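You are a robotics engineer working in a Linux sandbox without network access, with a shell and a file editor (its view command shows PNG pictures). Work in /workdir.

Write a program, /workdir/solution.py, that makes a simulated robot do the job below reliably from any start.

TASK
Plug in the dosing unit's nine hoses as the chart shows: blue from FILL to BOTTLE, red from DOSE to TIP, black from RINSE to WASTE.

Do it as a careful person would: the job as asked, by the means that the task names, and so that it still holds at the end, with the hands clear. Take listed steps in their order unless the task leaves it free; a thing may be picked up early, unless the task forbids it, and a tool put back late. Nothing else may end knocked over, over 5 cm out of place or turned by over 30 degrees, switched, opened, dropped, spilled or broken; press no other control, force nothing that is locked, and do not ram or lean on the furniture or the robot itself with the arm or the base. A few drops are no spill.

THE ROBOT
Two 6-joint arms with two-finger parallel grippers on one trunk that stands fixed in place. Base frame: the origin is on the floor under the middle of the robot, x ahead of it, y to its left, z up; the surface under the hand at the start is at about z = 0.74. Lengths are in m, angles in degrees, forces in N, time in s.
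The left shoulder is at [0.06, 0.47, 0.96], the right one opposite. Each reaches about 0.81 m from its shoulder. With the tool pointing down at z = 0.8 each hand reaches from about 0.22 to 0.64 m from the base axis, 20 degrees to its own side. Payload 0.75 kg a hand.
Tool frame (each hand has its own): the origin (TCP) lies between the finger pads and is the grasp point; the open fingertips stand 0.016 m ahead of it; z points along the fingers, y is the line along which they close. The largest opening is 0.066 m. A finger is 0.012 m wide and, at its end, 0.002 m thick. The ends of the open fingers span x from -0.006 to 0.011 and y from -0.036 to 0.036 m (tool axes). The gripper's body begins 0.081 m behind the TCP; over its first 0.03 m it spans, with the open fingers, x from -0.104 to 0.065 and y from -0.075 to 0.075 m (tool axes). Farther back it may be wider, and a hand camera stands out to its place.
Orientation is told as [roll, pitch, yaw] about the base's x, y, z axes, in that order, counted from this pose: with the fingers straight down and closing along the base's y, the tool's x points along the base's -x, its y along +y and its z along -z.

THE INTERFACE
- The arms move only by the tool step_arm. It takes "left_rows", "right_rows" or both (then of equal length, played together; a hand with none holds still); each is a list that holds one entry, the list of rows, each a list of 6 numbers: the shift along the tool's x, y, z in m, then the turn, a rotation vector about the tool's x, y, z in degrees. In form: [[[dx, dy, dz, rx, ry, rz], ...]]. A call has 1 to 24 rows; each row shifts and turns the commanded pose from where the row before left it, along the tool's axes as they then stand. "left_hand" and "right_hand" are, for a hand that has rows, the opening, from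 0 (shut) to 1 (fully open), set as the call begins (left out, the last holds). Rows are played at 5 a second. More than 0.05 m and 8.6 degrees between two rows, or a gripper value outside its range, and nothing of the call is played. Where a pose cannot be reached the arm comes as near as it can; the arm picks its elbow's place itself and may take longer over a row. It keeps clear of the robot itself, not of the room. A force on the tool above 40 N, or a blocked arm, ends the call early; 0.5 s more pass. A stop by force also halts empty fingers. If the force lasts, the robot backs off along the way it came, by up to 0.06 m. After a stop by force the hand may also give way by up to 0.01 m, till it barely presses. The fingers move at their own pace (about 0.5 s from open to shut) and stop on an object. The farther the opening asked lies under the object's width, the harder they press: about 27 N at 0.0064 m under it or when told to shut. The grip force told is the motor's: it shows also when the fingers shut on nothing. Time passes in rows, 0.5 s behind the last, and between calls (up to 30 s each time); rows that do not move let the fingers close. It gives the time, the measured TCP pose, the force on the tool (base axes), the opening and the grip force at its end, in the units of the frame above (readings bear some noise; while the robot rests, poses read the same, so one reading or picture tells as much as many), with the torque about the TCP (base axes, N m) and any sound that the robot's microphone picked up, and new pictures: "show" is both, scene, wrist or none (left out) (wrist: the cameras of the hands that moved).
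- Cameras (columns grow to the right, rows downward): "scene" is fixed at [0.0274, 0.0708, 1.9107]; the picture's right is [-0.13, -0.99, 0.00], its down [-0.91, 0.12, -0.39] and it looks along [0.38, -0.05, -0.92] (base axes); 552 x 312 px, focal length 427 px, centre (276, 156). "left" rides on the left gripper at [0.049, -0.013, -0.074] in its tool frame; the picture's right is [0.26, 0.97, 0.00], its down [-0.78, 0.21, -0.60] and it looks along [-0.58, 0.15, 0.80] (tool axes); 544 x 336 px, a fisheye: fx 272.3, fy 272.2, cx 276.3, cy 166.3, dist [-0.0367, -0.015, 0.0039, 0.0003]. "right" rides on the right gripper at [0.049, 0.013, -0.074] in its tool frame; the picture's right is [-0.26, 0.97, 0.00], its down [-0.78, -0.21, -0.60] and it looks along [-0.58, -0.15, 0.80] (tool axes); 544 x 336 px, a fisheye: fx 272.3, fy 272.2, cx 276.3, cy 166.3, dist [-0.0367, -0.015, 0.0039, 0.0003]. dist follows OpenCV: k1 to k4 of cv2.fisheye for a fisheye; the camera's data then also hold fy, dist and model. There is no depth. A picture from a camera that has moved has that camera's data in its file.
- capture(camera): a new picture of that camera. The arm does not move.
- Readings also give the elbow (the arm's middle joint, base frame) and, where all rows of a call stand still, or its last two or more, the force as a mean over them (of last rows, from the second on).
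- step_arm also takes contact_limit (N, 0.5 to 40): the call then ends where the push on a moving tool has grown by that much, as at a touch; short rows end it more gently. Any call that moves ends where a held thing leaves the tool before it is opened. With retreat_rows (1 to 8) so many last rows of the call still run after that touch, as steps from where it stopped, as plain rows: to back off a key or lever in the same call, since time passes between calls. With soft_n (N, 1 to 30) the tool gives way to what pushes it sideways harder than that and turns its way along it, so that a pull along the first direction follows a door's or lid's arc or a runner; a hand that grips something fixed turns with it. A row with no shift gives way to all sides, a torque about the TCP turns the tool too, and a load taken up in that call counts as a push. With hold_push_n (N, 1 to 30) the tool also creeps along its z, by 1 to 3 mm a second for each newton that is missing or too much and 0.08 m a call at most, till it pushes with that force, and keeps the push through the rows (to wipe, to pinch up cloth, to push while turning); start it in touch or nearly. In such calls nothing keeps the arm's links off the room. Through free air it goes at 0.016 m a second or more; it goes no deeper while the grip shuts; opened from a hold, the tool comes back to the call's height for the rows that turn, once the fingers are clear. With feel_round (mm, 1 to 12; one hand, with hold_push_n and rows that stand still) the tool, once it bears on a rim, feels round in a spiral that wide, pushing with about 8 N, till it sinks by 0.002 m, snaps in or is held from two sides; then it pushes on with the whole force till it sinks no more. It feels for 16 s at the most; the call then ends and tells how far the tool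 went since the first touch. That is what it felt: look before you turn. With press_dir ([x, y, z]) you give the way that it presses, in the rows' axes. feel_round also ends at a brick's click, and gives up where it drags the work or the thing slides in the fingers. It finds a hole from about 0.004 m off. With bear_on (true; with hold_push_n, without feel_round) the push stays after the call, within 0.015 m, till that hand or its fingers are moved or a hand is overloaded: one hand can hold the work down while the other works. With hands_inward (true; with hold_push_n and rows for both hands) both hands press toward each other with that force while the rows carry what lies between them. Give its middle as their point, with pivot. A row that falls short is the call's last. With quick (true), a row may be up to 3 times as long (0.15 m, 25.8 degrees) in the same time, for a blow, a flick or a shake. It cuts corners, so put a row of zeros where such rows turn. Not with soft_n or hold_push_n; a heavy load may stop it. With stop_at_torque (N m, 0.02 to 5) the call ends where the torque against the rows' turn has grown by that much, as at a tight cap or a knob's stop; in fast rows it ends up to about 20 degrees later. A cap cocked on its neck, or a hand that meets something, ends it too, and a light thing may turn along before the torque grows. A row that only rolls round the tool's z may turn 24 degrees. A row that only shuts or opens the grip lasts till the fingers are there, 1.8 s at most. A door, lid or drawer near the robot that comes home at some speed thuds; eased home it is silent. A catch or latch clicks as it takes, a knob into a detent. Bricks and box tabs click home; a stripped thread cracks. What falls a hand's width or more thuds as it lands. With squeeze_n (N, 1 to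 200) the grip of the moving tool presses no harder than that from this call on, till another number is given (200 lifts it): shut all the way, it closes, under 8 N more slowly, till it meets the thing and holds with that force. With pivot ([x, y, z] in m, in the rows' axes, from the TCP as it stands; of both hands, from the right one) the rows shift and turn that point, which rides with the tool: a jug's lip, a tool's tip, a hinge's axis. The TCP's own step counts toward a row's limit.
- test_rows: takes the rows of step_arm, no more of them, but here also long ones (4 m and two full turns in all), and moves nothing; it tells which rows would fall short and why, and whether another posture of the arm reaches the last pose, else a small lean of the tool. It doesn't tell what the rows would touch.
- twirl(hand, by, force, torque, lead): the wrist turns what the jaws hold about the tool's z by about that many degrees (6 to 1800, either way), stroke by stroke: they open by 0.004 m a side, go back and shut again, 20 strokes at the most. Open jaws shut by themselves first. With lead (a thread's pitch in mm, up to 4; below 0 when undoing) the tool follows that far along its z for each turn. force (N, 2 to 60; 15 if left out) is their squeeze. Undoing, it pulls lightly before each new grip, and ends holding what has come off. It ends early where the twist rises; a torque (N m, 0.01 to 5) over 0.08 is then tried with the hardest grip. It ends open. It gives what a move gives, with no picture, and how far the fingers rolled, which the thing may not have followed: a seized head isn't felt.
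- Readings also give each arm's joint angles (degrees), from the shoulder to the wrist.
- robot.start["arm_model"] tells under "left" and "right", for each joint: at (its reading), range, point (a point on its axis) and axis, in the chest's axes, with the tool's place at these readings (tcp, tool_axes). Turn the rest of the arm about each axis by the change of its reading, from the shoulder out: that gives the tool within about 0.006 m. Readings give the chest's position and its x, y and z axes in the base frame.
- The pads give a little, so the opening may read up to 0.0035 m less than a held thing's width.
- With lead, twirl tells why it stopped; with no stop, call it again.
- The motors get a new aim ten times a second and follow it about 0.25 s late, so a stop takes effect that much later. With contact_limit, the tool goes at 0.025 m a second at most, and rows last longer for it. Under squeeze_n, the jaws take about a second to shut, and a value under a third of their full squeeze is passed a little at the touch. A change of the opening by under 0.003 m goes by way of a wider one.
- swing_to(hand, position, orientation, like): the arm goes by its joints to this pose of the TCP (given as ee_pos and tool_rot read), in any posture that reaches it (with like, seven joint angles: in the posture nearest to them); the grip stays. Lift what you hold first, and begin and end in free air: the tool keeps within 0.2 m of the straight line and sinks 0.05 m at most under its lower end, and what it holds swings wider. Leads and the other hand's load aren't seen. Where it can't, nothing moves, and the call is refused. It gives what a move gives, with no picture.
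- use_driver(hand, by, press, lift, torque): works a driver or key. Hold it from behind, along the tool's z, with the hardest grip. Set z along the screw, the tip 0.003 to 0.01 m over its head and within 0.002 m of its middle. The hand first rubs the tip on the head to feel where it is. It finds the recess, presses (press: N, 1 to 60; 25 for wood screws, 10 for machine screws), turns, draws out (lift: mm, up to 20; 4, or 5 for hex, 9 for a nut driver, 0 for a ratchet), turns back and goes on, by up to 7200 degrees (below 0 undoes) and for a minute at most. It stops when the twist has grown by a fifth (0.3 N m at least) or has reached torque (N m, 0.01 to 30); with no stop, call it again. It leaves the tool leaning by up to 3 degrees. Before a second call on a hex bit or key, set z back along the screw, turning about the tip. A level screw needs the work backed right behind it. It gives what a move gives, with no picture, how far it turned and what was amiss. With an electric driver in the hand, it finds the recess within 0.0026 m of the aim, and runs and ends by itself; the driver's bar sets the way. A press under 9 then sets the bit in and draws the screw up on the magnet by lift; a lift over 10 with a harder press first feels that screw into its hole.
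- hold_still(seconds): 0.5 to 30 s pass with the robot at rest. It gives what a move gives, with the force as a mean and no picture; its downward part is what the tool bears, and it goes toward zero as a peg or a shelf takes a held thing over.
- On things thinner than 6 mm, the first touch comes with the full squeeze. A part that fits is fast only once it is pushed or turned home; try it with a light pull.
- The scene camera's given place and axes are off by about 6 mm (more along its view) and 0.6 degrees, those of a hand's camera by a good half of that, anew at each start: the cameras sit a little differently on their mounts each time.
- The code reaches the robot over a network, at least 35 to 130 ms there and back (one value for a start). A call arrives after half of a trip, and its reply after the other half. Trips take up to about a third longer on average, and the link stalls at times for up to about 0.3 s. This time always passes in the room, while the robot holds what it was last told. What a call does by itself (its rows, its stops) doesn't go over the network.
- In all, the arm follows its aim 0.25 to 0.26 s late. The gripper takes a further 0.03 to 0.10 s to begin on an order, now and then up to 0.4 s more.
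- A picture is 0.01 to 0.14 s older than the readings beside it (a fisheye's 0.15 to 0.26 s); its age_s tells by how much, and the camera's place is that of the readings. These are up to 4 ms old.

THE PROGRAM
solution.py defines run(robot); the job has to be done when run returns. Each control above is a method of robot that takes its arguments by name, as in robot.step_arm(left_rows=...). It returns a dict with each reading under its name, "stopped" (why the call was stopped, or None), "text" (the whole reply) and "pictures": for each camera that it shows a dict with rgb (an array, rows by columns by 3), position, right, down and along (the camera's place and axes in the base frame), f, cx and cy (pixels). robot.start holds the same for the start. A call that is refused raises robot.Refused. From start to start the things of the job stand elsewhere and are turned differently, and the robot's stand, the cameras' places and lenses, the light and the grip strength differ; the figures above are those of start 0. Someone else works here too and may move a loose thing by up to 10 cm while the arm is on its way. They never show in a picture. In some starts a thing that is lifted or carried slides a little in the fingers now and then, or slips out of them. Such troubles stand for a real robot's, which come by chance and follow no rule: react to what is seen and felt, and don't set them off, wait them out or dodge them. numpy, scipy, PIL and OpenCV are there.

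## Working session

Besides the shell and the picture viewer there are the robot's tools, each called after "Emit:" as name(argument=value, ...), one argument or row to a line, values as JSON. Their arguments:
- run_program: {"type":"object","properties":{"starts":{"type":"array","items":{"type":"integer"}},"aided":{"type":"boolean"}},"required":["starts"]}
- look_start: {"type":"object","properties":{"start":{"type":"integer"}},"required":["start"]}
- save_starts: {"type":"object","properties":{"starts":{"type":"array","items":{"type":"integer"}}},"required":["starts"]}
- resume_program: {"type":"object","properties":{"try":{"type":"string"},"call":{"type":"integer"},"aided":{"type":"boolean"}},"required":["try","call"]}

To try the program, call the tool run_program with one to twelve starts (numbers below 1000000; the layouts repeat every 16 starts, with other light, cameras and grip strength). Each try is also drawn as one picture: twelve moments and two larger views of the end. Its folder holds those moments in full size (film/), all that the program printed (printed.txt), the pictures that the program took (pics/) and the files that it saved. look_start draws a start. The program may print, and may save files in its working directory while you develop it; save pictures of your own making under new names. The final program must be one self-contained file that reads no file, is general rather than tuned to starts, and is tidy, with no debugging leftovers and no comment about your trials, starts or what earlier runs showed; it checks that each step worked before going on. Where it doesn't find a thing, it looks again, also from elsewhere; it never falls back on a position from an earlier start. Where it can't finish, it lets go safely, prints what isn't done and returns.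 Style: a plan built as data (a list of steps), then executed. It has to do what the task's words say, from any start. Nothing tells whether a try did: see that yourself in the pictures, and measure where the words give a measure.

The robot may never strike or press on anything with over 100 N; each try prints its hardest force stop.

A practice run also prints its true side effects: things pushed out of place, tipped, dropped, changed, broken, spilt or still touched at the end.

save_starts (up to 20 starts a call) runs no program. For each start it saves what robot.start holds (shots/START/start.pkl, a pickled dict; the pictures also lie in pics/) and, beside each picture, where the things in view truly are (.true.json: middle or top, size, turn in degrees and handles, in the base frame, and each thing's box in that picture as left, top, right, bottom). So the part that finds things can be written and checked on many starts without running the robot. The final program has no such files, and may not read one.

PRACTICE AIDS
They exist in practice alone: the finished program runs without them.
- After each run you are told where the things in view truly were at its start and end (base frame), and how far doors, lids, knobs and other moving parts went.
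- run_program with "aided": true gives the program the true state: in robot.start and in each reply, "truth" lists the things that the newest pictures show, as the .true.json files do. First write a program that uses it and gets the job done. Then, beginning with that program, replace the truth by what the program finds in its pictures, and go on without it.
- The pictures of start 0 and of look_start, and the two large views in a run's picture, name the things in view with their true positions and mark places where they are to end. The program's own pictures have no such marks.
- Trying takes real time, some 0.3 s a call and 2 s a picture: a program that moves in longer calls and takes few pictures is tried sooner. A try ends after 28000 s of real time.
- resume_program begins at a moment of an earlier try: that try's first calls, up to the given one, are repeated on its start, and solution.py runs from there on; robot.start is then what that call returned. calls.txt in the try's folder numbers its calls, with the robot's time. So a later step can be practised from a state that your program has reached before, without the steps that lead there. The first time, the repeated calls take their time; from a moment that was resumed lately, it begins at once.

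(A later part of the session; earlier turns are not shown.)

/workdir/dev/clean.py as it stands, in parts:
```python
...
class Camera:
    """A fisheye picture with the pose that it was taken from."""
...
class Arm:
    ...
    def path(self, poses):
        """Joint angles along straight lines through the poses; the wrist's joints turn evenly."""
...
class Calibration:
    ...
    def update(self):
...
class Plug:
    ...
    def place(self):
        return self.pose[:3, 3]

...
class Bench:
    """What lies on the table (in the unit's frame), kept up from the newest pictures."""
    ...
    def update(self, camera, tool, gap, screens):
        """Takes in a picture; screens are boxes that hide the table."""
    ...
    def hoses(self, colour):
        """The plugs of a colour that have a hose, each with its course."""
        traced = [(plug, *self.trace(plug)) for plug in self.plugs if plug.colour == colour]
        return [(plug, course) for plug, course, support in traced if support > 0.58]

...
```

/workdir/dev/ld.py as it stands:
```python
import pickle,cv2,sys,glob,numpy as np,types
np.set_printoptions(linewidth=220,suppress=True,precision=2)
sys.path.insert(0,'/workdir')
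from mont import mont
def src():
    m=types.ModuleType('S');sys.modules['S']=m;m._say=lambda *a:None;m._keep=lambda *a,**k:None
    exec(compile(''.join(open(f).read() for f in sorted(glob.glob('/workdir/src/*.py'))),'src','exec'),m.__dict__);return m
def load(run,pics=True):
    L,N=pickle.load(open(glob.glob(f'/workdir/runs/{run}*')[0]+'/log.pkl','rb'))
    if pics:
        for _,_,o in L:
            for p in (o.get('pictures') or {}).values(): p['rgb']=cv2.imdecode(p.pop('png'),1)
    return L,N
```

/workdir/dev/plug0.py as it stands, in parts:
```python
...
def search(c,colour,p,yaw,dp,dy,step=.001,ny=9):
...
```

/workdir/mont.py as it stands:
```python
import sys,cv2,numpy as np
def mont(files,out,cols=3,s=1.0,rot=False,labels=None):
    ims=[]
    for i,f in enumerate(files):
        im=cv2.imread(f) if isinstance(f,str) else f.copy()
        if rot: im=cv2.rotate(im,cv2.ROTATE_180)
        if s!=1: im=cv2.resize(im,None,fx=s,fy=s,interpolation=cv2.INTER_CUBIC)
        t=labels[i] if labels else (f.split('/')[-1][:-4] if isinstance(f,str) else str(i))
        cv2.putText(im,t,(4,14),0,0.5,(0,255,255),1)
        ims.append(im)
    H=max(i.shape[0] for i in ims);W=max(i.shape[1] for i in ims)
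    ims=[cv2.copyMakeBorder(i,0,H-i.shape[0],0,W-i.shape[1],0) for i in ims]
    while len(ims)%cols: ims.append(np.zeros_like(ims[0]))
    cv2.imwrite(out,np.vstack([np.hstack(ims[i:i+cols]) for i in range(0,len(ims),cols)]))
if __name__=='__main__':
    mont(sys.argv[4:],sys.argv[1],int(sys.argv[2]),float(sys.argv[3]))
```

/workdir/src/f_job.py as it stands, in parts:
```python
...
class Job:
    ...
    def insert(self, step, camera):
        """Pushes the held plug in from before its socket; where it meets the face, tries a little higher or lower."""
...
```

Emit:
run_program(
  starts=[119005],
  aided=true,
)

```text
start 119005: the program ran to its end; ended at 93 s after 28 calls; force stops 0; side effects: none; picture: runs/031_start119005/film.png
truly, at the start (base frame, m): blue hose middle [0.353, 0.16, 0.743]; blue hose plug middle [0.234, 0.172, 0.746], turned 160.0 degrees; blue hose plug middle [0.473, 0.148, 0.746], turned -166.0 degrees; blue hose middle [0.482, -0.306, 0.743]; blue hose plug middle [0.367, -0.271, 0.746], turned 149.0 degrees; blue hose plug middle [0.597, -0.342, 0.746], turned -178.0 degrees; blue hose middle [0.411, 0.337, 0.743]; blue hose plug middle [0.294, 0.365, 0.746], turned 152.0 degrees; blue hose plug middle [0.527, 0.308, 0.746], turned -175.0 degrees; red hose middle [0.448, -0.535, 0.743]; red hose plug middle [0.34, -0.482, 0.746], turned 147.0 degrees; red hose middle [0.385, 0.292, 0.743]; red hose plug middle [0.267, 0.317, 0.746], turned 162.0 degrees; red hose plug middle [0.503, 0.268, 0.746], turned 179.0 degrees; red hose middle [0.41, -0.32, 0.743]; red hose plug middle [0.294, -0.289, 0.746], turned 159.0 degrees
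truly, at the end (base frame, m): blue hose middle [0.353, 0.16, 0.743]; blue hose plug middle [0.234, 0.172, 0.746], turned 160.0 degrees; blue hose plug middle [0.473, 0.148, 0.746], turned -166.0 degrees; blue hose middle [0.482, -0.306, 0.743]; blue hose plug middle [0.367, -0.271, 0.746], turned 149.0 degrees; blue hose plug middle [0.597, -0.342, 0.746], turned -178.0 degrees; blue hose middle [0.411, 0.337, 0.743]; blue hose plug middle [0.294, 0.365, 0.746], turned 152.0 degrees; blue hose plug middle [0.527, 0.308, 0.746], turned -175.0 degrees; red hose middle [0.448, -0.535, 0.743]; red hose plug middle [0.34, -0.482, 0.746], turned 147.0 degrees; red hose plug middle [0.555, -0.589, 0.746], turned 165.0 degrees; red hose middle [0.385, 0.292, 0.743]; red hose plug middle [0.267, 0.317, 0.746], turned 162.0 degrees; red hose plug middle [0.503, 0.268, 0.746], turned 179.0 degrees; red hose middle [0.41, -0.32, 0.743]
[('blue', 'right'), ('red', 'right'), ('black', 'right')]
```

```bash
cd /workdir && cat runs/031_start119005/dbg.txt | cut -c1-700; python3 t26.py 031_start119005:99; cat > t65.py <<'EOF'
"""The survey's count of hoses per side, replayed."""
import sys;sys.path.insert(0,'dev')
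from ld import *
import os,re
S=src()
for run in sys.argv[1:]:
    if not os.path.exists(f'runs/{run}/log.pkl'): continue
    L,N=pickle.load(open(f'runs/{run}/log.pkl','rb'))
    looks=[(c,k) for kind,c,k in N if kind=='look'][:10]
    m=re.search(r'\[(\d+) [\d.]+\] plan',open(f'runs/{run}/dbg.txt').read())
    if not m: continue
    b=S.Bench(); light={}
    for c,k in looks:
        if c>int(m[1]): break
        p=dict(L[c][2]['pictures'][k['side']]); p['rgb']=cv2.imdecode(p.pop('png'),1)
        b.update(S.Camera(p,k['pose']),k['tool'],0.066,k['seated'])
        light.setdefault(k['side'],[]).append(np.median(p['rgb'][60:110,240:310]))
    s=f"{run:17s} light {np.median(light['left']):3.0f} {np.median(light['right']):3.0f} "
    for col in S.COLOURS:
        h=[p.place[1]>0 for p,_ in b.hoses(col)]; a=b.maps[col]>0.5; left=b.points[...,1]>0
        allp=[p.place[1]>0 for p in b.plugs if p.colour==col]
        s+=f"| {col} ends {sum(h)}/{len(h)-sum(h)} all {sum(allp)}/{len(allp)-sum(allp)} area {(a&left).sum():4d}/{(a&~left).sum():4d} "
    print(s,flush=True)
EOF
python3 t65.py 031_start119005 $(ls runs | grep -E "^02[79]_")
```

```text
[3 6.9] first look True [422.22 -84.05 774.  ]
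[9 26.7] calibrated left 6 [ 0.    0.16 -0.12 -0.87  0.55 -2.14] [420.38 -78.74 774.8 ] dict_keys([0, 1, 2])
[16 51.4] first look True [422.48 -95.56 774.  ]
[22 72.1] calibrated right 6 [ 1.03  0.15 -0.04 -1.7  -2.08  2.8 ] [428.93 -73.01 774.93] dict_keys([0, 1, 2])
[28 93.0] plan [(5, 'red', 'r'), (4, 'black', 'r'), (3, 'blue', 'r'), (12, 'blue', 'r'), (14, 'black', 'r'), (13, 'red', 'r'), (8, 'blue', 'r'), (7, 'red', 'r'), (6, 'black', 'r'), (17, 'black', 'r'), (16, 'red', 'r'), (15, 'blue', 'r'), (0, 'red', 'l'), (1, 'blue', 'l'), (2, 'black', 'l'), (11, 'black', 'l'), (9, 'blue', 'l'), (10, 'red', 'l')] [('blue', -0.27), ('blue', -0.2), ('red', -0.21), ('red', -0.41), ('red', -0.28), ('red', 0.39), ('red', 0.34), ('black', -0.4), ('black', -0.33), ('black', -0.4), ('black', -0.33), ('black', -0.37), ('black', 0.3), ('black', 0.25)]
[28 93.0] wall 109.26 cpu 9.56
3.0893521308898926
031_start119005   light 254 131 | blue ends 0/2 all 0/2 area  476/ 763 | red ends 2/3 all 2/3 area  385/1506 | black ends 2/5 all 2/5 area 1263/2016 
027_start19       light 164 157 | blue ends 4/2 all 4/2 area 1531/ 814 | red ends 2/4 all 2/4 area  813/1624 | black ends 2/4 all 2/4 area 1461/1633 
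027_start21       light 181 178 | blue ends 4/2 all 4/2 area 1483/ 724 | red ends 2/4 all 2/4 area  789/1512 | black ends 2/5 all 3/7 area  986/1845 
027_start23       light 137 112 | blue ends 4/2 all 4/2 area 1486/ 768 | red ends 2/4 all 2/4 area  841/1731 | black ends 2/4 all 2/4 area 1448/1631 
027_start26       light 160 142 | blue ends 4/2 all 4/2 area 1457/ 772 | red ends 2/4 all 2/4 area  783/1636 | black ends 2/5 all 2/5 area  970/1687 
027_start30       light 159 142 | blue ends 4/2 all 4/2 area 1585/ 643 | red ends 2/4 all 2/4 area  790/1713 | black ends 2/4 all 3/4 area 1318/1503 
027_start49       light 166 160 | blue ends 4/2 all 4/2 area 1457/ 771 | red ends 2/4 all 2/4 area  771/1599 | black ends 2/4 all 3/5 area 1201/1712 
027_start54       light 162 161 | blue ends 4/2 all 4/2 area 1494/ 707 | red ends 2/4 all 2/4 area  761/1657 | black ends 2/4 all 2/5 area 1057/1708 
027_start57       light 156 148 | blue ends 4/2 all 4/2 area 1542/ 841 | red ends 2/4 all 2/4 area  761/1602 | black ends 2/4 all 2/6 area 1008/1650 
027_start59       light 188 145 | blue ends 4/2 all 4/2 area 1391/ 795 | red ends 2/4 all 2/4 area  787/1604 | black ends 2/4 all 3/5 area 1074/1519 
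027_start60       light 188 150 | blue ends 4/2 all 4/2 area 1237/ 776 | red ends 2/4 all 2/4 area  712/1539 | black ends 3/4 all 3/5 area 1255/1793 
027_start70       light 168 169 | blue ends 4/2 all 4/2 area 1511/ 732 | red ends 2/4 all 2/4 area  716/1652 | black ends 2/4 all 3/4 area 1081/1833 
027_start78       light 134 154 | blue ends 4/2 all 4/2 area 1526/ 719 | red ends 2/4 all 2/4 area  802/1695 | black ends 2/4 all 2/5 area 1176/1686 
029_start1000     light 194 153 | blue ends 4/2 all 4/2 area 1389/ 642 | red ends 2/4 all 2/4 area  744/1601 | black ends 2/3 all 3/3 area 1044/1558 
029_start10011    light 169 129 | blue ends 4/2 all 4/2 area 1425/ 783 | red ends 2/4 all 2/4 area  792/1572 | black ends 2/4 all 2/6 area 1098/1609 
029_start11004    light 195 125 | blue ends 4/2 all 4/2 area 1239/ 762 | red ends 2/4 all 2/4 area  714/1553 | black ends 2/5 all 2/5 area 1125/1827 
029_start12013    light 179 118 | blue ends 4/2 all 4/2 area 1301/ 745 | red ends 2/3 all 2/3 area  755/1539 | black ends 2/5 all 2/6 area 1103/1502 
029_start2017     light 164 129 | blue ends 4/2 all 4/2 area 1412/ 744 | red ends 2/4 all 2/4 area  790/1597 | black ends 2/4 all 3/5 area 1159/1848 
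029_start3010     light 209 155 | blue ends 4/2 all 4/2 area 1173/ 729 | red ends 2/4 all 2/4 area  682/1600 | black ends 1/4 all 1/5 area  812/1748 
029_start4003     light 169 145 | blue ends 4/2 all 4/2 area 1472/ 762 | red ends 2/4 all 2/4 area  781/1592 | black ends 2/4 all 2/4 area  966/1833 
029_start5012     light 150 115 | blue ends 4/2 all 4/2 area 1359/ 776 | red ends 2/4 all 2/4 area  804/1641 | black ends 2/3 all 2/4 area  985/1618 
029_start6005     light 159 126 | blue ends 4/2 all 4/2 area 1440/ 652 | red ends 2/4 all 2/4 area  784/1634 | black ends 2/4 all 2/4 area 1114/1405 
029_start7015     light 183 145 | blue ends 4/2 all 4/2 area  993/ 751 | red ends 2/4 all 2/4 area  717/1635 | black ends 2/4 all 2/4 area  806/1502 
029_start8009     light 228 151 | blue ends 4/2 all 4/2 area 1256/ 793 | red ends 2/4 all 2/4 area  666/1575 | black ends 2/4 all 2/4 area 1104/1650 
029_start9002     light 152 115 | blue ends 4/2 all 4/2 area 1574/ 835 | red ends 2/4 all 2/4 area  784/1497 | black ends 2/6 all 2/6 area 1163/1436 
```

View /workdir/v/a.png

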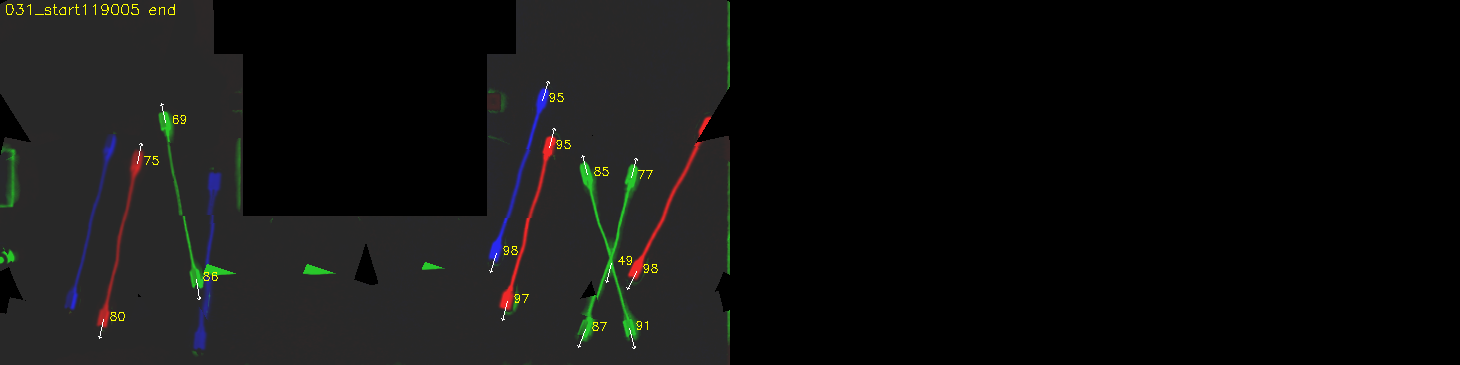

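```bash
cd /workdir && ls && ls src dev runs | head -150 && wc -l src/*
```

```text
__pycache__
dev
e1.py
mont.py
ov.sh
pics
runs
sh.py
shots
shp.py
solution.py
src
start0
t0.py
t1.py
t10.py
t11.py
t12.py
t13.py
t14.py
t15.py
t16.py
t17.py
t18.py
t19.py
t2.py
t20.py
t21.py
t22.py
t23.py
t24.py
t25.py
t26.py
t27.py
t28.py
t29.py
t3.py
t30.py
t31.py
t32.py
t33.py
t34.py
t35.py
t36.py
t4.py
t40.py
t41.py
t42.py
t43.py
t44.py
t45.py
t46.py
t47.py
t48.py
t49.py
t5.py
t50.py
t51.py
t52.py
t53.py
t54.py
t55.py
t56.py
t57.py
t58.py
t59.py
t6.py
t60.py
t61.py
t62.py
t63.py
t64.py
t65.py
t7.py
t8.py
t9.py
v
dev:
base.py
clean.py
e1.py
e2.py
e3.py
ed.py
final.py
g1.py
harness.py
ld.py
mk.sh
mkres.py
mkx.sh
names.py
plug0.py
replay.py
rings0.py
rooms.pkl
src_v1
src_v2
src_v3
src_v4
src_v5
src_v6
src_v7
src_v8
state.py
vis0.py
x10.py
x2.py
x3.py
x4.py
x5.py
x6.py
x7.py
x8.py
x9.py

runs:
002_start11
003_start0
004_start0
005_start0
005_start16
006_start0
007_start0
008_start0
009_start0
010_start2
010_start5
011_start2
011_start5
012_start0
013_start0
014_start16
014_start18
014_start2
014_start5
015_start1
015_start3
016_start4
016_start6
017_start10
017_start7
017_start8
017_start9
018_start11
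018_start12
018_start13
018_start14
018_start15
018_start17
018_start8
018_start9
019_start24
019_start25
019_start27
019_start28
019_start29
019_start31
020_start0
020_start1
021_start33
021_start34
021_start35
021_start37
021_start41
021_start42
021_start44
021_start46
022_start37
022_start46
023_start38
023_start39
023_start40
023_start43
023_start45
023_start47
023_start48
023_start52
023_start53
023_start62
024_start38
025_start38
026_start28
027_start19
027_start21
027_start23
027_start26
027_start30
027_start49
027_start54
027_start57
027_start59
027_start60
027_start70
027_start78
028_start38
029_start1000
029_start10011
029_start11004
029_start12013
029_start2017
029_start3010
029_start4003
029_start5012
029_start6005
029_start7015
029_start8009
029_start9002
030_start108011
030_start119005
030_start130014
030_start141007
030_start20000
030_start31009
030_start42002
030_start53011
030_start64004
030_start75014
030_start86008
030_start97001
031_start119005

src:
a_geometry.py
b_arm.py
c_calibration.py
d_plugs.py
  221 src/a_geometry.py
  206 src/b_arm.py
  178 src/c_calibration.py
  343 src/d_plugs.py
  184 src/e_hand.py
  725 src/f_job.py
 1857 total
```

```bash
cd /workdir && cat src/d_plugs.py
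```

```text
# ---------------------------------------------------------------- plugs and hoses

# A plug's frame: origin in the middle of its hexagonal body, x toward the metal nose, z up.
BODY, CORNER, NOSE, NOSE_RADIUS, SLEEVE, SLEEVE_RADII = 0.012, 0.00693, 0.0215, 0.0026, 0.021, (0.004, 0.003)
HOSE, HOME_DEPTH = 0.24, 0.0085
# Heights of a plug that lies on the table, and on the ledge between the rows of sockets.
LYING, LEDGE = 0.006 - SOCKET_HEIGHT, 0.031
CORNERS = np.array([[0, np.cos(a), np.sin(a)] for a in np.arange(7) * np.pi / 3]) * CORNER
FLATS = direction(CORNERS[:-1] + CORNERS[1:])
# Kinds of edges: the outline across and along the plug, that of the nose, and inner edges across and along.
END, SIDE, METAL, CREASE, RIDGE = range(5)
LYING_SPREAD = (0.003, 0.003, 1e-5, 0.05, 0.02, 0.1)
CELL = 0.0015


def seat(socket, depth):
    """The pose of a plug whose nose is so deep in a socket."""
    return frame(SOCKETS[socket] + (depth - NOSE) * X)


def plug_outline(eye, roll=0.0):
    """A plug's edges as seen from a point in its frame: points, tangents, outward ways and kinds."""
    rolled = frame(turn=roll * X)[:3, :3]
    edges, eye = [], eye @ rolled
    facing = ((eye - CORNERS[:-1]) * FLATS).sum(1) > 0
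    for i in range(6):
        if facing[i] or facing[i - 1]:
            kind = RIDGE if facing[i] and facing[i - 1] else SIDE
            edges.append((CORNERS[i] - BODY * X, CORNERS[i] + BODY * X, CORNERS[i], 8, kind))
        for end in (X, -X):
            cap = end @ eye > BODY
            if facing[i] or cap:
                edges.append((CORNERS[i] + BODY * end, CORNERS[i + 1] + BODY * end, FLATS[i] if cap else end, 3,
                              CREASE if cap and facing[i] else END))
    across = direction(np.cross(X, eye))
    for side in (across, -across):
        edges.append((SLEEVE_RADII[0] * side - BODY * X, SLEEVE_RADII[1] * side - SLEEVE * X, side, 4, SIDE))
        edges.append((NOSE_RADIUS * side + BODY * X, NOSE_RADIUS * side + (NOSE - 0.002) * X, side, 4, METAL))
    ahead = direction(np.cross(eye, across))
    for angle in (-0.7, 0, 0.7):
        way = np.cos(angle) * ahead + np.sin(angle) * across
        place, along = (NOSE - 0.002) * X + 0.0022 * way, 0.0008 * direction(np.cross(way, eye))
        edges.append((place - along, place + along, way, 1, METAL))
    top = direction(eye * [0, 1, 1])
    for angle in np.linspace(-1.2, 1.2, 5):
        way = np.cos(angle) * top + np.sin(angle) * across
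        place, along = SLEEVE_RADII[1] * way - SLEEVE * X, 0.0009 * np.cross(X, way)
        edges.append((place - along, place + along, way, 1, CREASE))
    rows = [(a + (0.05 + 0.9 * (k + 0.5) / count) * (b - a), (b - a) / count, direction(outward), kind)
            for a, b, outward, count, kind in edges for k in range(count)]
    points, tangents, outward, kinds = map(np.array, zip(*rows))
    sight = points[:, None] + direction(eye - points)[:, None] * np.linspace(-0.02, 0.02, 41)[:, None]
    along, radius = sight[..., 0], norm(sight[..., 1:])
    in_body = (np.abs(along) < BODY) & ((sight @ FLATS.T).max(-1) < 0.0063)
    in_ends = np.where(along > 0, (along < NOSE) & (radius < NOSE_RADIUS + 0.0005), radius < SLEEVE_RADII[0])
    in_ends &= np.abs(along) > BODY
    hidden = np.where(kinds == METAL, in_body[:, 21:].any(1),
                      np.where(points[:, 0] < -BODY - 1e-6, in_body.any(1), in_ends[:, 21:].any(1)))
    return *(vectors[~hidden] @ rolled.T for vectors in (points, tangents, outward)), kinds[~hidden]


def lattice(*reaches, step=0.001):
    """All points with coordinates up to these reaches either way."""
    spans = [np.arange(-round(reach / step), round(reach / step) + 1) * step for reach in reaches]
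    return np.stack(np.meshgrid(*spans), -1).reshape(-1, len(reaches))


def search_plug(camera, colour, pose, shifts, turns, close, prices=0.0):
    """Tries a plug's outline at each shift and turn (a pose, a roll and a price): the best score, pose and roll."""
    best, usual = (-9, pose, 0.0), None
    for turn, roll, price in turns:
        seen = camera.seen_from(pose @ turn)
        points, tangents, outward, kinds = plug_outline(seen.eye, roll)
        middles, normals = seen.edge_normals(points, tangents, outward)
        weights = np.take((1, 0.35, 1, 1, 0.35) if close else (1, 1, 3, 0, 0), kinds)
        lengths = norm(seen.project(points + tangents) - middles) * weights
        usual = usual or lengths.sum()
        pixels = seen.project(points + (shifts @ turn[:3, :3])[:, None])
        own, light = (-(sample(camera.slopes(name, 1.2), pixels) * normals).sum(-1) for name in (colour, "light"))
        support = np.tanh(edge_strength(kinds, own, light, colour, close) / 0.05)
        if close:
            support -= 0.6 * sample(camera.clutter(), pixels)
        scores = support @ lengths / (usual if close else lengths.sum()) - prices - price
        if scores.max() > best[0]:
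            best = scores.max(), pose @ frame(shifts[scores.argmax()]) @ turn, roll
    return best


def edge_strength(kinds, own, light, colour, close):
    """Picks the contrast that each kind of edge shows. From close by a black plug mirrors its surroundings."""
    outline = np.abs(own) if close and colour == "black" else own
    return np.choose(kinds, [outline, outline, np.abs(light) if close else 0.83 * light, np.abs(light), np.abs(light)])


def fit_plug(camera, colour, pose, roll, spread, close):
    """Refines a plug's pose on its edges; spread tells how far it may be off along and about its axes."""
    change, prior = np.zeros(6), np.diag(1 / np.square(spread))
    for reach in (3, 2, 1.5):
        seen = camera.seen_from(pose @ frame(change[:3], change[3:]))
        points, tangents, outward, kinds = plug_outline(seen.eye, roll)
        pixels, normals = seen.edge_normals(points, tangents, outward)
        own, light = (fall_profiles(camera.layer(name), pixels, normals, reach) for name in (colour, "light"))
        offsets, strength = peak(edge_strength(kinds[:, None], own, light, colour, close))
        slopes = np.array([((seen.project(carried(frame(step[:3], step[3:]), points)) - pixels) * normals).sum(1)
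                           for step in 1e-5 * np.eye(6)]).T / 1e-5
        wanted = offsets / 2 + slopes @ change
        for _ in range(5):
            weighted = slopes.T * (strength > 0.02) / (0.5 + (wanted - slopes @ change) ** 2 * 2 / reach)
            change = np.linalg.solve(weighted @ slopes + prior, weighted @ wanted)
    return pose @ frame(change[:3], change[3:])


def tipped(pitch):
    """A plug's pose over the place where it would lie flat, when its hose holds its tail up."""
    return frame(BODY * np.sin(pitch) * Z, pitch * Y)


def lying_turns(yaws, pitches):
    """The ways in which a plug may lie, for search_plug; angles in degrees."""
    return [(frame(turn=yaw * DEG * Z) @ tipped(pitch * DEG), roll * DEG, pitch / 500)
            for pitch in pitches for yaw in yaws for roll in ((0, 30) if pitch else (0,))]


def behind_fingers(eye, points, gap):
    """Which points a finger hides from the eye (all in the tool's frame)."""
    hidden = False
    for side in (1, -1):
        inner, outer = (FINGER_EDGES[k] * [1, side, 1] + side * (gap - FULL_GAP) / 2 * Y for k in (0, 2))
        core, within = (inner[1] + outer[1]) / 2 - eye, True
        for a, b in (inner, outer):
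            normal = direction(np.cross(a - eye, b - eye))
            within = within & (direction(points - eye) @ normal * np.sign(core @ normal) > -0.03)
        hidden = hidden | within
    return hidden


def behind_boxes(eye, points, boxes):
    hidden = np.zeros(points.shape[:-1], bool)
    steepness = 1 / (points - eye + 1e-9)
    for box in boxes:
        first, second = (box[0] - eye) * steepness, (box[1] - eye) * steepness
        enter, leave = np.minimum(first, second).max(-1), np.maximum(first, second).min(-1)
        hidden |= (enter < leave) & (enter < 1) & (leave > 0)
    return hidden


def disc(radius):
    return cv2.getStructuringElement(cv2.MORPH_ELLIPSE, (2 * round(radius / CELL) + 1,) * 2)


@dataclass(eq=False)
class Plug:
    """A lying plug: its pose as if it lay flat, and how far it is tipped from there."""
    colour: str
    score: float = 0.0
    distance: float = 0.0
    level: float = LYING
    pose: np.ndarray = None
    pitch: float = 0.0

    def set(self, pose):
        self.pose = frame([*pose[:2, 3], self.level], heading(pose) * Z)
        self.pitch = float(np.arcsin(-pose[2, 0]).clip(0))
        return self

    @property
    def place(self):
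        return self.pose[:3, 3]

    def is_like(self, other):
        along, across, _ = np.abs(carried(inverse(self.pose), other.place))
        return self.colour == other.colour and along < 0.02 and across < 0.009


class Bench:
    """What lies on the table (in the unit's frame), kept up from the newest pictures."""

    def __init__(self):
        xs, ys = (np.arange(low, high, CELL) for low, high in BENCH.T)
        self.points = np.stack(np.meshgrid(xs, ys, [LYING - 0.002], indexing="ij"), -1)[:, :, 0]
        self.maps = {colour: np.zeros(self.points.shape[:2], np.float32) for colour in COLOURS}
        self.seen = {colour: np.zeros(self.points.shape[:2], bool) for colour in COLOURS}
        self.plugs, self.misses = [], []

    @staticmethod
    def cells(points):
        """Column and row of points in the maps."""
        return (np.asarray(points)[..., 1::-1] - BENCH[0, ::-1]) / CELL

    def at(self, image, points):
        on_table = ((points[..., :2] > BENCH[0]) & (points[..., :2] < BENCH[1])).all(-1)
        return sample(image, self.cells(points).reshape(-1, 1, 2)).reshape(on_table.shape) * on_table

    def update(self, camera, tool, gap, screens):
        """Takes in a picture; screens are boxes that hide the table."""
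        near = norm(self.points - camera.eye) < min(0.42, 2 * (camera.eye[2] - LYING))
        points = self.points[near]
        pixels = camera.project(points)
        into_tool = inverse(tool)
        shown, by_unit = np.zeros_like(near), np.zeros_like(near)
        by_unit[near] = behind_boxes(camera.eye, points, UNIT_BOXES + [[-0.004], [0.004]])
        shown[near] = (camera.shows(pixels, 6) & ~by_unit[near] & ~behind_boxes(camera.eye, points, screens)
                       & ~behind_fingers(carried(into_tool, camera.eye), carried(into_tool, points), gap))
        if shown.sum() < 2000:
            return
        everywhere = np.zeros(near.shape + (2,), np.float32)
        everywhere[near] = pixels
        light = sample(camera.layer("light"), everywhere)
        usual, fresh = np.median(light[shown]), {}
        for colour, gain in (("blue", 190), ("red", 150)):
            tint = sample(camera.layer(colour), everywhere)
            fresh[colour] = (tint - np.median(tint[shown])) * gain / np.exp(usual) * shown
        # The unit counts as dark, so that the shadow at its foot is not taken for a hose.
        ground = np.where(shown, np.minimum(cv2.blur(light, (3, 3)), usual + 0.15), (usual - 0.1) * ~by_unit)
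        ground = cv2.morphologyEx(ground.astype(np.float32), cv2.MORPH_CLOSE, disc(0.02))
        coloured = cv2.dilate(np.maximum(fresh["blue"], fresh["red"]).clip(0), disc(0.003))
        fresh["black"] = ((ground - light - 0.1) / 0.55 - 2 * coloured) * shown
        inner = cv2.erode(np.uint8(shown), disc(0.011)).astype(np.float32)
        found, covered = [], behind_boxes(10 * Z, self.points, screens) & ~shown
        for colour in COLOURS:
            self.seen[colour][shown], self.seen[colour][covered] = True, False
            self.maps[colour][shown], self.maps[colour][covered] = fresh[colour][shown].clip(0, 1), 0
            found += self.plugs_in(camera, colour, inner)
        for old in self.plugs:
            again = [plug for plug in found if plug.is_like(old)]
            if (again and norm(old.place - again[0].place) < 0.004
                    and old.score > again[0].score and old.distance < 0.87 * again[0].distance):
                found[found.index(again[0])] = old
            elif not again and (self.at(inner, old.place) < 0.5
                                or old.score > 0.7 and self.at(self.thickness(old.colour), old.place) > 0.55):
                found.append(old)
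        self.plugs = found

    def thickness(self, colour):
        return cv2.GaussianBlur(self.maps[colour], (0, 0), 0.004 / CELL)

    def plugs_in(self, camera, colour, inner):
        """The plugs of one colour in a picture: thick ends of hoses that have a plug's outline."""
        found, evidence = [], self.maps[colour]
        thickness = self.thickness(colour) * inner
        patch = grid(np.zeros(3), X, Y, 0.018, 0.003, 0.003)
        onward = grid(0.038 * X, Y, X, 0.004, 0.008, 0.002)
        for spot in maxima(thickness, 11, 0.45 if colour == "black" else 0.62)[:12]:
            poses = [frame([*self.points[spot][:2], LYING], angle * Z) for angle in np.arange(18) * np.pi / 18]
            along = poses[np.argmax([self.at(evidence, carried(pose, patch)).sum() for pose in poses])]
            least = 0.47 if colour == "black" else 0.57
            for pitches, reach in (((0,), 0.007), ((0, 15), 0.02)):
                options, shifts, turns = [], lattice(reach, 0.007, 0), lying_turns((0, 5, -5, 10, -10), pitches)
                for flip in (0, np.pi):
                    score, pose, roll = search_plug(camera, colour, along @ frame(turn=flip * Z), shifts, turns, False)
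                    behind, ahead = (self.at(evidence, carried(pose, way * onward)).max(1).mean() for way in (-1, 1))
                    options.append((score - 0.3 * (1 - np.tanh(3 * (behind - ahead))), flip, pose, roll))
                score, _, pose, roll = max(options)
                if score > least or thickness[spot] + score < 0.75 or norm(pose[:3, 3] - camera.eye) > 0.22:
                    break
            _keep("candidate", colour=colour, pose=pose, score=score, thick=thickness[spot])
            if score > least:
                plug = Plug(colour, score, norm(pose[:3, 3] - camera.eye))
                found.append(plug.set(fit_plug(camera, colour, pose, roll, LYING_SPREAD, False)))
        return [plug for plug in found if not any(other.is_like(plug) and other.score > plug.score for other in found)]

    def trace(self, plug, end=None):
        """The likeliest course of a plug's hose, free or to a given end, and how well the maps bear it out."""
        step, bends = 0.006, np.array([-14, -7, -3, 0, 3, 7, 14]) * DEG
        evidence = np.maximum(self.maps[plug.colour], np.float32(0.32) * ~self.seen[plug.colour])
        evidence = cv2.GaussianBlur(evidence, (0, 0), 0.8)
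        paths = carried(plug.pose, -BODY * X)[None, None]
        headings, scores = np.array([heading(plug.pose) + np.pi]), np.zeros(1)
        for left in reversed(range(round((HOSE - BODY - SLEEVE) / step))):
            parents = np.repeat(np.arange(len(paths)), len(bends))
            headings = (headings[:, None] + bends).ravel()
            ends = paths[parents, -1] + step * np.c_[np.cos(headings), np.sin(headings), 0 * headings]
            scores = (scores[:, None] - 12 * bends ** 2).ravel() + np.tanh(2 * self.at(evidence, ends))
            short = 0 * scores if end is None else (norm(ends[:, :2] - end[:2]) - left * step - 0.03).clip(0)
            order = np.argsort(300 * short - scores)
            states = np.round(np.c_[ends[order, :2] / 0.002, headings[order] / (5 * DEG)])
            keep = order[np.sort(np.unique(states, axis=0, return_index=True)[1])[:150]]
            paths = np.concatenate([paths[parents[keep]], ends[keep, None]], 1)
            headings, scores = headings[keep], scores[keep]
        return paths[0], np.tanh(2 * self.at(evidence, paths[0])).mean() - 10 * short[keep[0]]

    def hoses(self, colour):
        """The plugs of a colour that have a hose, each with its course."""
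        traced = [(plug, *self.trace(plug)) for plug in self.plugs if plug.colour == colour]
        return [(plug, course) for plug, course, support in traced if support > 0.58]

    def hose_to(self, colour, socket):
        """The plug and course of the hose whose other end sits in a socket, or None."""
        end, best = SOCKETS[socket] - 0.034 * X, (-np.inf, None)
        for plug in self.plugs:
            if plug.colour == colour and norm(plug.place - end) < HOSE + 0.01:
                course, support = self.trace(plug, end)
                score = support - 0.15 * self.doubt(plug)
                if score > best[0] and support > max(0.5, self.trace(plug)[1] - 0.15):
                    best = score, (plug, course)
        return best[1]

    def hose_from(self, colour, socket):
        """The same from the hose's course alone, for when its free plug is not to be seen."""
        course, _ = self.trace(Plug(colour).set(seat(socket, HOME_DEPTH)))
        way = direction(course[-1] - course[-3])
        plug = Plug(colour).set(frame(course[-1] + BODY * way, np.arctan2(way[1], way[0]) * Z))
        return plug, course[::-1]

    def doubt(self, plug):
        """How often a grip at a plug's place has failed."""
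        return sum(norm(plug.place - miss) < 0.025 for miss in self.misses)

    def expect(self, colour, place):
        """Notes that a hose may now lie anywhere within its length of a place."""
        self.seen[colour] &= norm(self.points[..., :2] - place[:2]) > HOSE + 0.04

    def forget(self, plug, course):
        """Takes a hose that was lifted off the maps."""
        line = np.vstack([carried(plug.pose, NOSE * X), course, course[-1] + 6 * (course[-1] - course[-2])])
        cv2.polylines(self.maps[plug.colour], [np.int32(self.cells(line))], False, 0, round(0.022 / CELL))
        self.plugs = [other for other in self.plugs if other.colour != plug.colour
                      or min(norm(other.place - plug.place) - 0.01, norm(other.place - line[-1]) - 0.035) > 0]

    def free_sides(self, pose, colour):
        """How far the table is free to the left and to the right (rows) along a plug or a piece of hose."""
        sides, along = np.arange(7, 31) / 1000, lattice(0.012, 0, 0, step=0.003)
        points = carried(pose, along[:, None] + np.array([Y, -Y])[:, None, None] * sides[:, None])
        taken = sides == sides[-1]
        for other in COLOURS:
            filled = self.at(self.maps[other], points) > 0.5
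            taken = taken | filled & ((other != colour) | (np.cumsum(~filled, -1) > 0) | (sides > 0.019))
        return sides[taken.argmax(-1)]

    def room(self, pose, colour):
        """The least of that; 0 if another hose lies across."""
        over = carried(pose, lattice(0.009, 0.006, 0, step=0.003))
        if any((self.at(self.maps[other], over) > 0.6).sum() > 2 for other in COLOURS if other != colour):
            return 0.0
        return self.free_sides(pose, colour).min()

    def crowding(self, place):
        """How much lies close round a place."""
        offsets = lattice(0.045, 0.045, 0, step=0.003)
        weights = np.exp(-(norm(offsets) / 0.025) ** 2)
        return sum(self.at(evidence, place + offsets) @ weights for evidence in self.maps.values()) / 30
```

```bash
cd /workdir && cat src/a_geometry.py && cat t65.py && cat t26.py
```

```text
"""Plugs the dosing unit's nine hoses in as its chart shows.

Both arms are first calibrated on the printed rings of the sockets. Then, module by module, each
hose goes into its lower socket and is laid out on the table, and its free plug is fetched from
there to the upper socket. Lengths are in m and angles in radians; a pose is a 4 x 4 matrix.
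"""
from contextlib import suppress
from dataclasses import dataclass
from itertools import groupby, permutations, product

import cv2
import numpy as np
from scipy import ndimage
from scipy.optimize import least_squares
from scipy.spatial.transform import Rotation

DEG = np.pi / 180
X, Y, Z = np.eye(3)
TABLE = 0.74
COLOURS = ("blue", "red", "black")
MODULES = ("ACID", "ALKALI", "HARDNESS")

# The unit's frame: origin at the middle lower socket, x into the face, y to the left, z up.
# Sockets 0 to 8 are the lower ones from left to right, 9 to 17 the upper ones.
SOCKETS = np.array([[0.055 * row, 0.116 * (1 - module) + 0.034 * (1 - column), 0.056 * row]
                    for row in (0, 1) for module in range(3) for column in range(3)])
SOCKET_HEIGHT = 0.034
RING = 0.00787
CHART = np.array([[0.301 + 0.042 * row, 0.133 * (1 - module) + 0.042 * (1 - column), 0.143 + 0.086 * row]
                  for row in (0, 1) for module in range(3) for column in range(3)])
# Boxes as lowest and highest corner: housing, modules, cylinders, and the chart on its stand.
UNIT_BOXES = np.array([[[0.0, -0.179, -0.04], [0.24, 0.179, 0.027]],
                       [[0.055, -0.169, 0.0], [0.2, 0.169, 0.082]],
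                       [[0.146, -0.135, 0.0], [0.185, 0.135, 0.152]],
                       [[0.243, -0.222, -0.04], [0.5, 0.222, 0.15]],
                       [[0.29, -0.222, 0.0], [0.5, 0.222, 0.4]]])
BENCH = np.array([[-0.227, -0.547], [0.32, 0.547]])
WALL = np.array([[[-1.0, -1.0, -1.0], [1.0, BENCH[0, 1], 1.0]]])
PEDESTAL = np.array([[[-0.3, -0.6, 0.0], [0.175, 0.6, 0.9]]])


class Trouble(Exception):
    """A step did not work out."""


class Missing(Trouble):
    """The plug for a step was not found, or cannot be taken where it lies."""


# ---------------------------------------------------------------- geometry

def frame(place=(0, 0, 0), turn=(0, 0, 0)):
    """The pose with this origin and rotation vector."""
    pose = np.eye(4)
    pose[:3, :3] = cv2.Rodrigues(np.array(turn, float))[0]
    pose[:3, 3] = place
    return pose


def inverse(pose):
    return np.linalg.inv(pose)


def carried(pose, points):
    return np.asarray(points) @ pose[:3, :3].T + pose[:3, 3]


def difference(start, end):
    """Shift and rotation vector from one pose to another, in the axes of the first."""
    step = inverse(start) @ end
    return np.r_[step[:3, 3], Rotation.from_matrix(step[:3, :3]).as_rotvec()]


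def shifted(pose, shift):
    return frame(shift) @ pose


def heading(pose):
    return np.arctan2(pose[1, 0], pose[0, 0])


def wrapped(angle):
    return (angle + np.pi) % (2 * np.pi) - np.pi


def norm(vectors):
    return np.linalg.norm(vectors, axis=-1)


def direction(vectors):
    return vectors / (norm(vectors)[..., None] + 1e-12)


def tool_pose(place, yaw=0.0, tilt=0.0, roll=0.0):
    """Fingers down, then tilted forward, rolled about the forward line and turned about z."""
    return frame(place, yaw * Z) @ frame(turn=roll * X) @ frame(turn=(np.pi - tilt) * Y)


def box_distance(points, boxes):
    """The distance of each point from the nearest box; negative inside one."""
    outside = np.maximum(boxes[:, 0] - points[..., None, :], points[..., None, :] - boxes[:, 1])
    return (norm(np.maximum(outside, 0)) + np.minimum(outside.max(-1), 0)).min(-1)


class Camera:
    """A fisheye picture with the pose that it was taken from."""

    def __init__(self, picture, pose):
        self.picture, self.pose = picture, pose
        self.eye = pose[:3, 3]
        self.focal = np.array([picture["f"], picture["fy"]])
        self.centre = np.array([picture["cx"], picture["cy"]])
        self.size = np.array(picture["rgb"].shape[1::-1])

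    def at(self, pose):
        return Camera(self.picture, pose)

    def seen_from(self, pose):
        return self.at(inverse(pose) @ self.pose)

    def nudged(self, change):
        return self.at(self.pose @ frame(change[:3], change[3:]))

    def stretch(self, angle):
        square, k = angle * angle, self.picture["dist"]
        return 1 + square * (k[0] + square * (k[1] + square * (k[2] + square * k[3])))

    def project(self, points):
        local = (np.asarray(points) - self.eye) @ self.pose[:3, :3]
        radius = np.hypot(local[..., 0], local[..., 1]) + 1e-12
        angle = np.minimum(np.arctan2(radius, local[..., 2]), 1.5)
        return local[..., :2] * (angle * self.stretch(angle) / radius)[..., None] * self.focal + self.centre

    def ray(self, pixels):
        flat = (np.asarray(pixels, float) - self.centre) / self.focal
        angle = radius = norm(flat)[..., None]
        for _ in range(6):
            angle = radius / self.stretch(angle)
        return np.concatenate([direction(flat) * np.sin(angle), np.cos(angle)], -1) @ self.pose[:3, :3].T

    def on_level(self, pixels, height):
        ray = self.ray(pixels)
        return self.eye + ray * ((height - self.eye[2]) / ray[..., 2])[..., None]

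    def shows(self, pixels, margin=3):
        inside = ((pixels > margin) & (pixels < self.size - 1 - margin)).all(-1)
        return inside & (norm((pixels - self.centre) / self.focal) < 0.98)

    def edge_normals(self, points, tangents, outward):
        """Pixels of points on edges, and the edges' outward normals in the picture."""
        pixels = self.project(points)
        along = self.project(points + 1e-4 * direction(tangents)) - pixels
        normals = direction(along[..., ::-1] * [1, -1])
        side = ((self.project(points + 1e-3 * outward) - pixels) * normals).sum(-1)
        return pixels, normals * np.sign(side)[..., None]

    def layer(self, name):
        """Log brightness, or how strongly each pixel shows a hose colour."""
        if name not in self.picture:
            rgb = self.picture["rgb"].astype(np.float32)
            if name in ("red", "blue"):
                own = 0 if name == "red" else 2
                self.picture[name] = (rgb[..., own] - (rgb[..., 1] + rgb[..., 2 - own]) / 2) / 100
            else:
                self.picture[name] = np.log(rgb.mean(2) + 10) * (-1 if name == "black" else 1)
        return self.picture[name]

    def slopes(self, name, blur):
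        key = (name, blur)
        if key not in self.picture:
            self.picture[key] = np.dstack([ndimage.gaussian_filter(self.layer(name), blur, order=order)
                                           for order in ((0, 1), (1, 0))])
        return self.picture[key]

    def clutter(self):
        """How much of each pixel's surroundings is edge."""
        if "clutter" not in self.picture:
            self.picture["clutter"] = ndimage.gaussian_filter(np.tanh(norm(self.slopes("light", 1.2)) / 0.05), 3)
        return self.picture["clutter"]

    def sample(self, name, points):
        return sample(self.layer(name), self.project(points))


def sample(image, pixels):
    pixels = np.asarray(pixels, np.float32)
    rows = pixels.reshape(-1, pixels.shape[-2], 2)
    values = cv2.remap(image, rows, None, cv2.INTER_LINEAR, borderMode=cv2.BORDER_REPLICATE)
    return values.reshape(pixels.shape[:-1] + image.shape[2:])


def grid(middle, across, down, half_width, half_height, step):
    """A raster of points on a plane, to resample a picture on."""
    columns, rows = (np.arange(-round(half / step), round(half / step) + 1) * step
                     for half in (half_width, half_height))
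    return middle + columns[None, :, None] * across + rows[:, None, None] * down


def peak(profiles):
    """Place (in samples from the middle) and height of each row's maximum; height 0 at its ends."""
    rows, count = np.arange(len(profiles)), profiles.shape[1]
    best = profiles.argmax(1)
    inner = best.clip(1, count - 2)
    before, here, after = (profiles[rows, inner + k] for k in (-1, 0, 1))
    fine = (0.5 * (before - after) / np.minimum(before - 2 * here + after, -1e-9)).clip(-1, 1)
    return inner + fine - (count - 1) / 2, np.where(best == inner, here, 0)


def fall_profiles(image, pixels, normals, reach):
    """How fast the image falls off along each normal, in half pixels up to reach either way."""
    offsets = np.arange(-reach - 3, reach + 3.01, 0.5)
    values = sample(image, pixels[:, None] + normals[:, None] * offsets[:, None])
    return -2 * ndimage.gaussian_filter1d(values, 1.5, axis=1, order=1)[:, 6:-6]


def maxima(score, size, least):
    """Rows and columns of the local maxima above least, the highest first."""
    rows, columns = np.nonzero((score == ndimage.maximum_filter(score, size)) & (score > least))
    return sorted(zip(rows, columns), key=lambda at: -score[at])


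"""The survey's count of hoses per side, replayed."""
import sys;sys.path.insert(0,'dev')
from ld import *
import os,re
S=src()
for run in sys.argv[1:]:
    if not os.path.exists(f'runs/{run}/log.pkl'): continue
    L,N=pickle.load(open(f'runs/{run}/log.pkl','rb'))
    looks=[(c,k) for kind,c,k in N if kind=='look'][:10]
    m=re.search(r'\[(\d+) [\d.]+\] plan',open(f'runs/{run}/dbg.txt').read())
    if not m: continue
    b=S.Bench(); light={}
    for c,k in looks:
        if c>int(m[1]): break
        p=dict(L[c][2]['pictures'][k['side']]); p['rgb']=cv2.imdecode(p.pop('png'),1)
        b.update(S.Camera(p,k['pose']),k['tool'],0.066,k['seated'])
        light.setdefault(k['side'],[]).append(np.median(p['rgb'][60:110,240:310]))
    s=f"{run:17s} light {np.median(light['left']):3.0f} {np.median(light['right']):3.0f} "
    for col in S.COLOURS:
        h=[p.place[1]>0 for p,_ in b.hoses(col)]; a=b.maps[col]>0.5; left=b.points[...,1]>0
        allp=[p.place[1]>0 for p in b.plugs if p.colour==col]
        s+=f"| {col} ends {sum(h)}/{len(h)-sum(h)} all {sum(allp)}/{len(allp)-sum(allp)} area {(a&left).sum():4d}/{(a&~left).sum():4d} "
    print(s,flush=True)
import sys,time;sys.path.insert(0,'dev')
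from ld import *
S=src()
def drawbench(b,path=None):
    im=np.dstack([b.maps['blue'],b.maps['black']*0.8,b.maps['red']])*200+40*b.seen['black'][...,None];im=np.uint8(im.clip(0,255)).copy()
    for p in b.plugs:
        a,c=np.int32(b.cells(S.carried(p.pose,[[0,0,0],[.03,0,0]])));cv2.arrowedLine(im,tuple(map(int,a)),tuple(map(int,c)),(255,255,255),1)
    im=np.ascontiguousarray(im[::-1,::-1])
    for p in b.plugs:
        a=np.int32(b.cells(p.place));cv2.putText(im,'%d'%(p.score*100),(im.shape[1]-int(a[0])+5,im.shape[0]-int(a[1])),0,.4,(0,255,255))
    return im
if __name__=='__main__':
    ims=[];lab=[]
    for arg in sys.argv[1:]:
        run,*upto=arg.split(':');upto=list(map(int,upto))
        L,N=load(run);b=S.Bench();t=time.time()
        for kind,c,k in N:
            if kind=='look':
                while upto and c>upto[0]: ims.append(drawbench(b));lab.append(f'{run} {upto.pop(0)}')
                if not upto: break
                b.update(S.Camera(dict(L[c][2]['pictures'][k['side']]),k['pose']),k['tool'],0.066,k['seated'])
        if upto: ims.append(drawbench(b));lab.append(f'{run} end')
        print(time.time()-t)
    mont(ims,'v/a.png',2,1,labels=lab)
```

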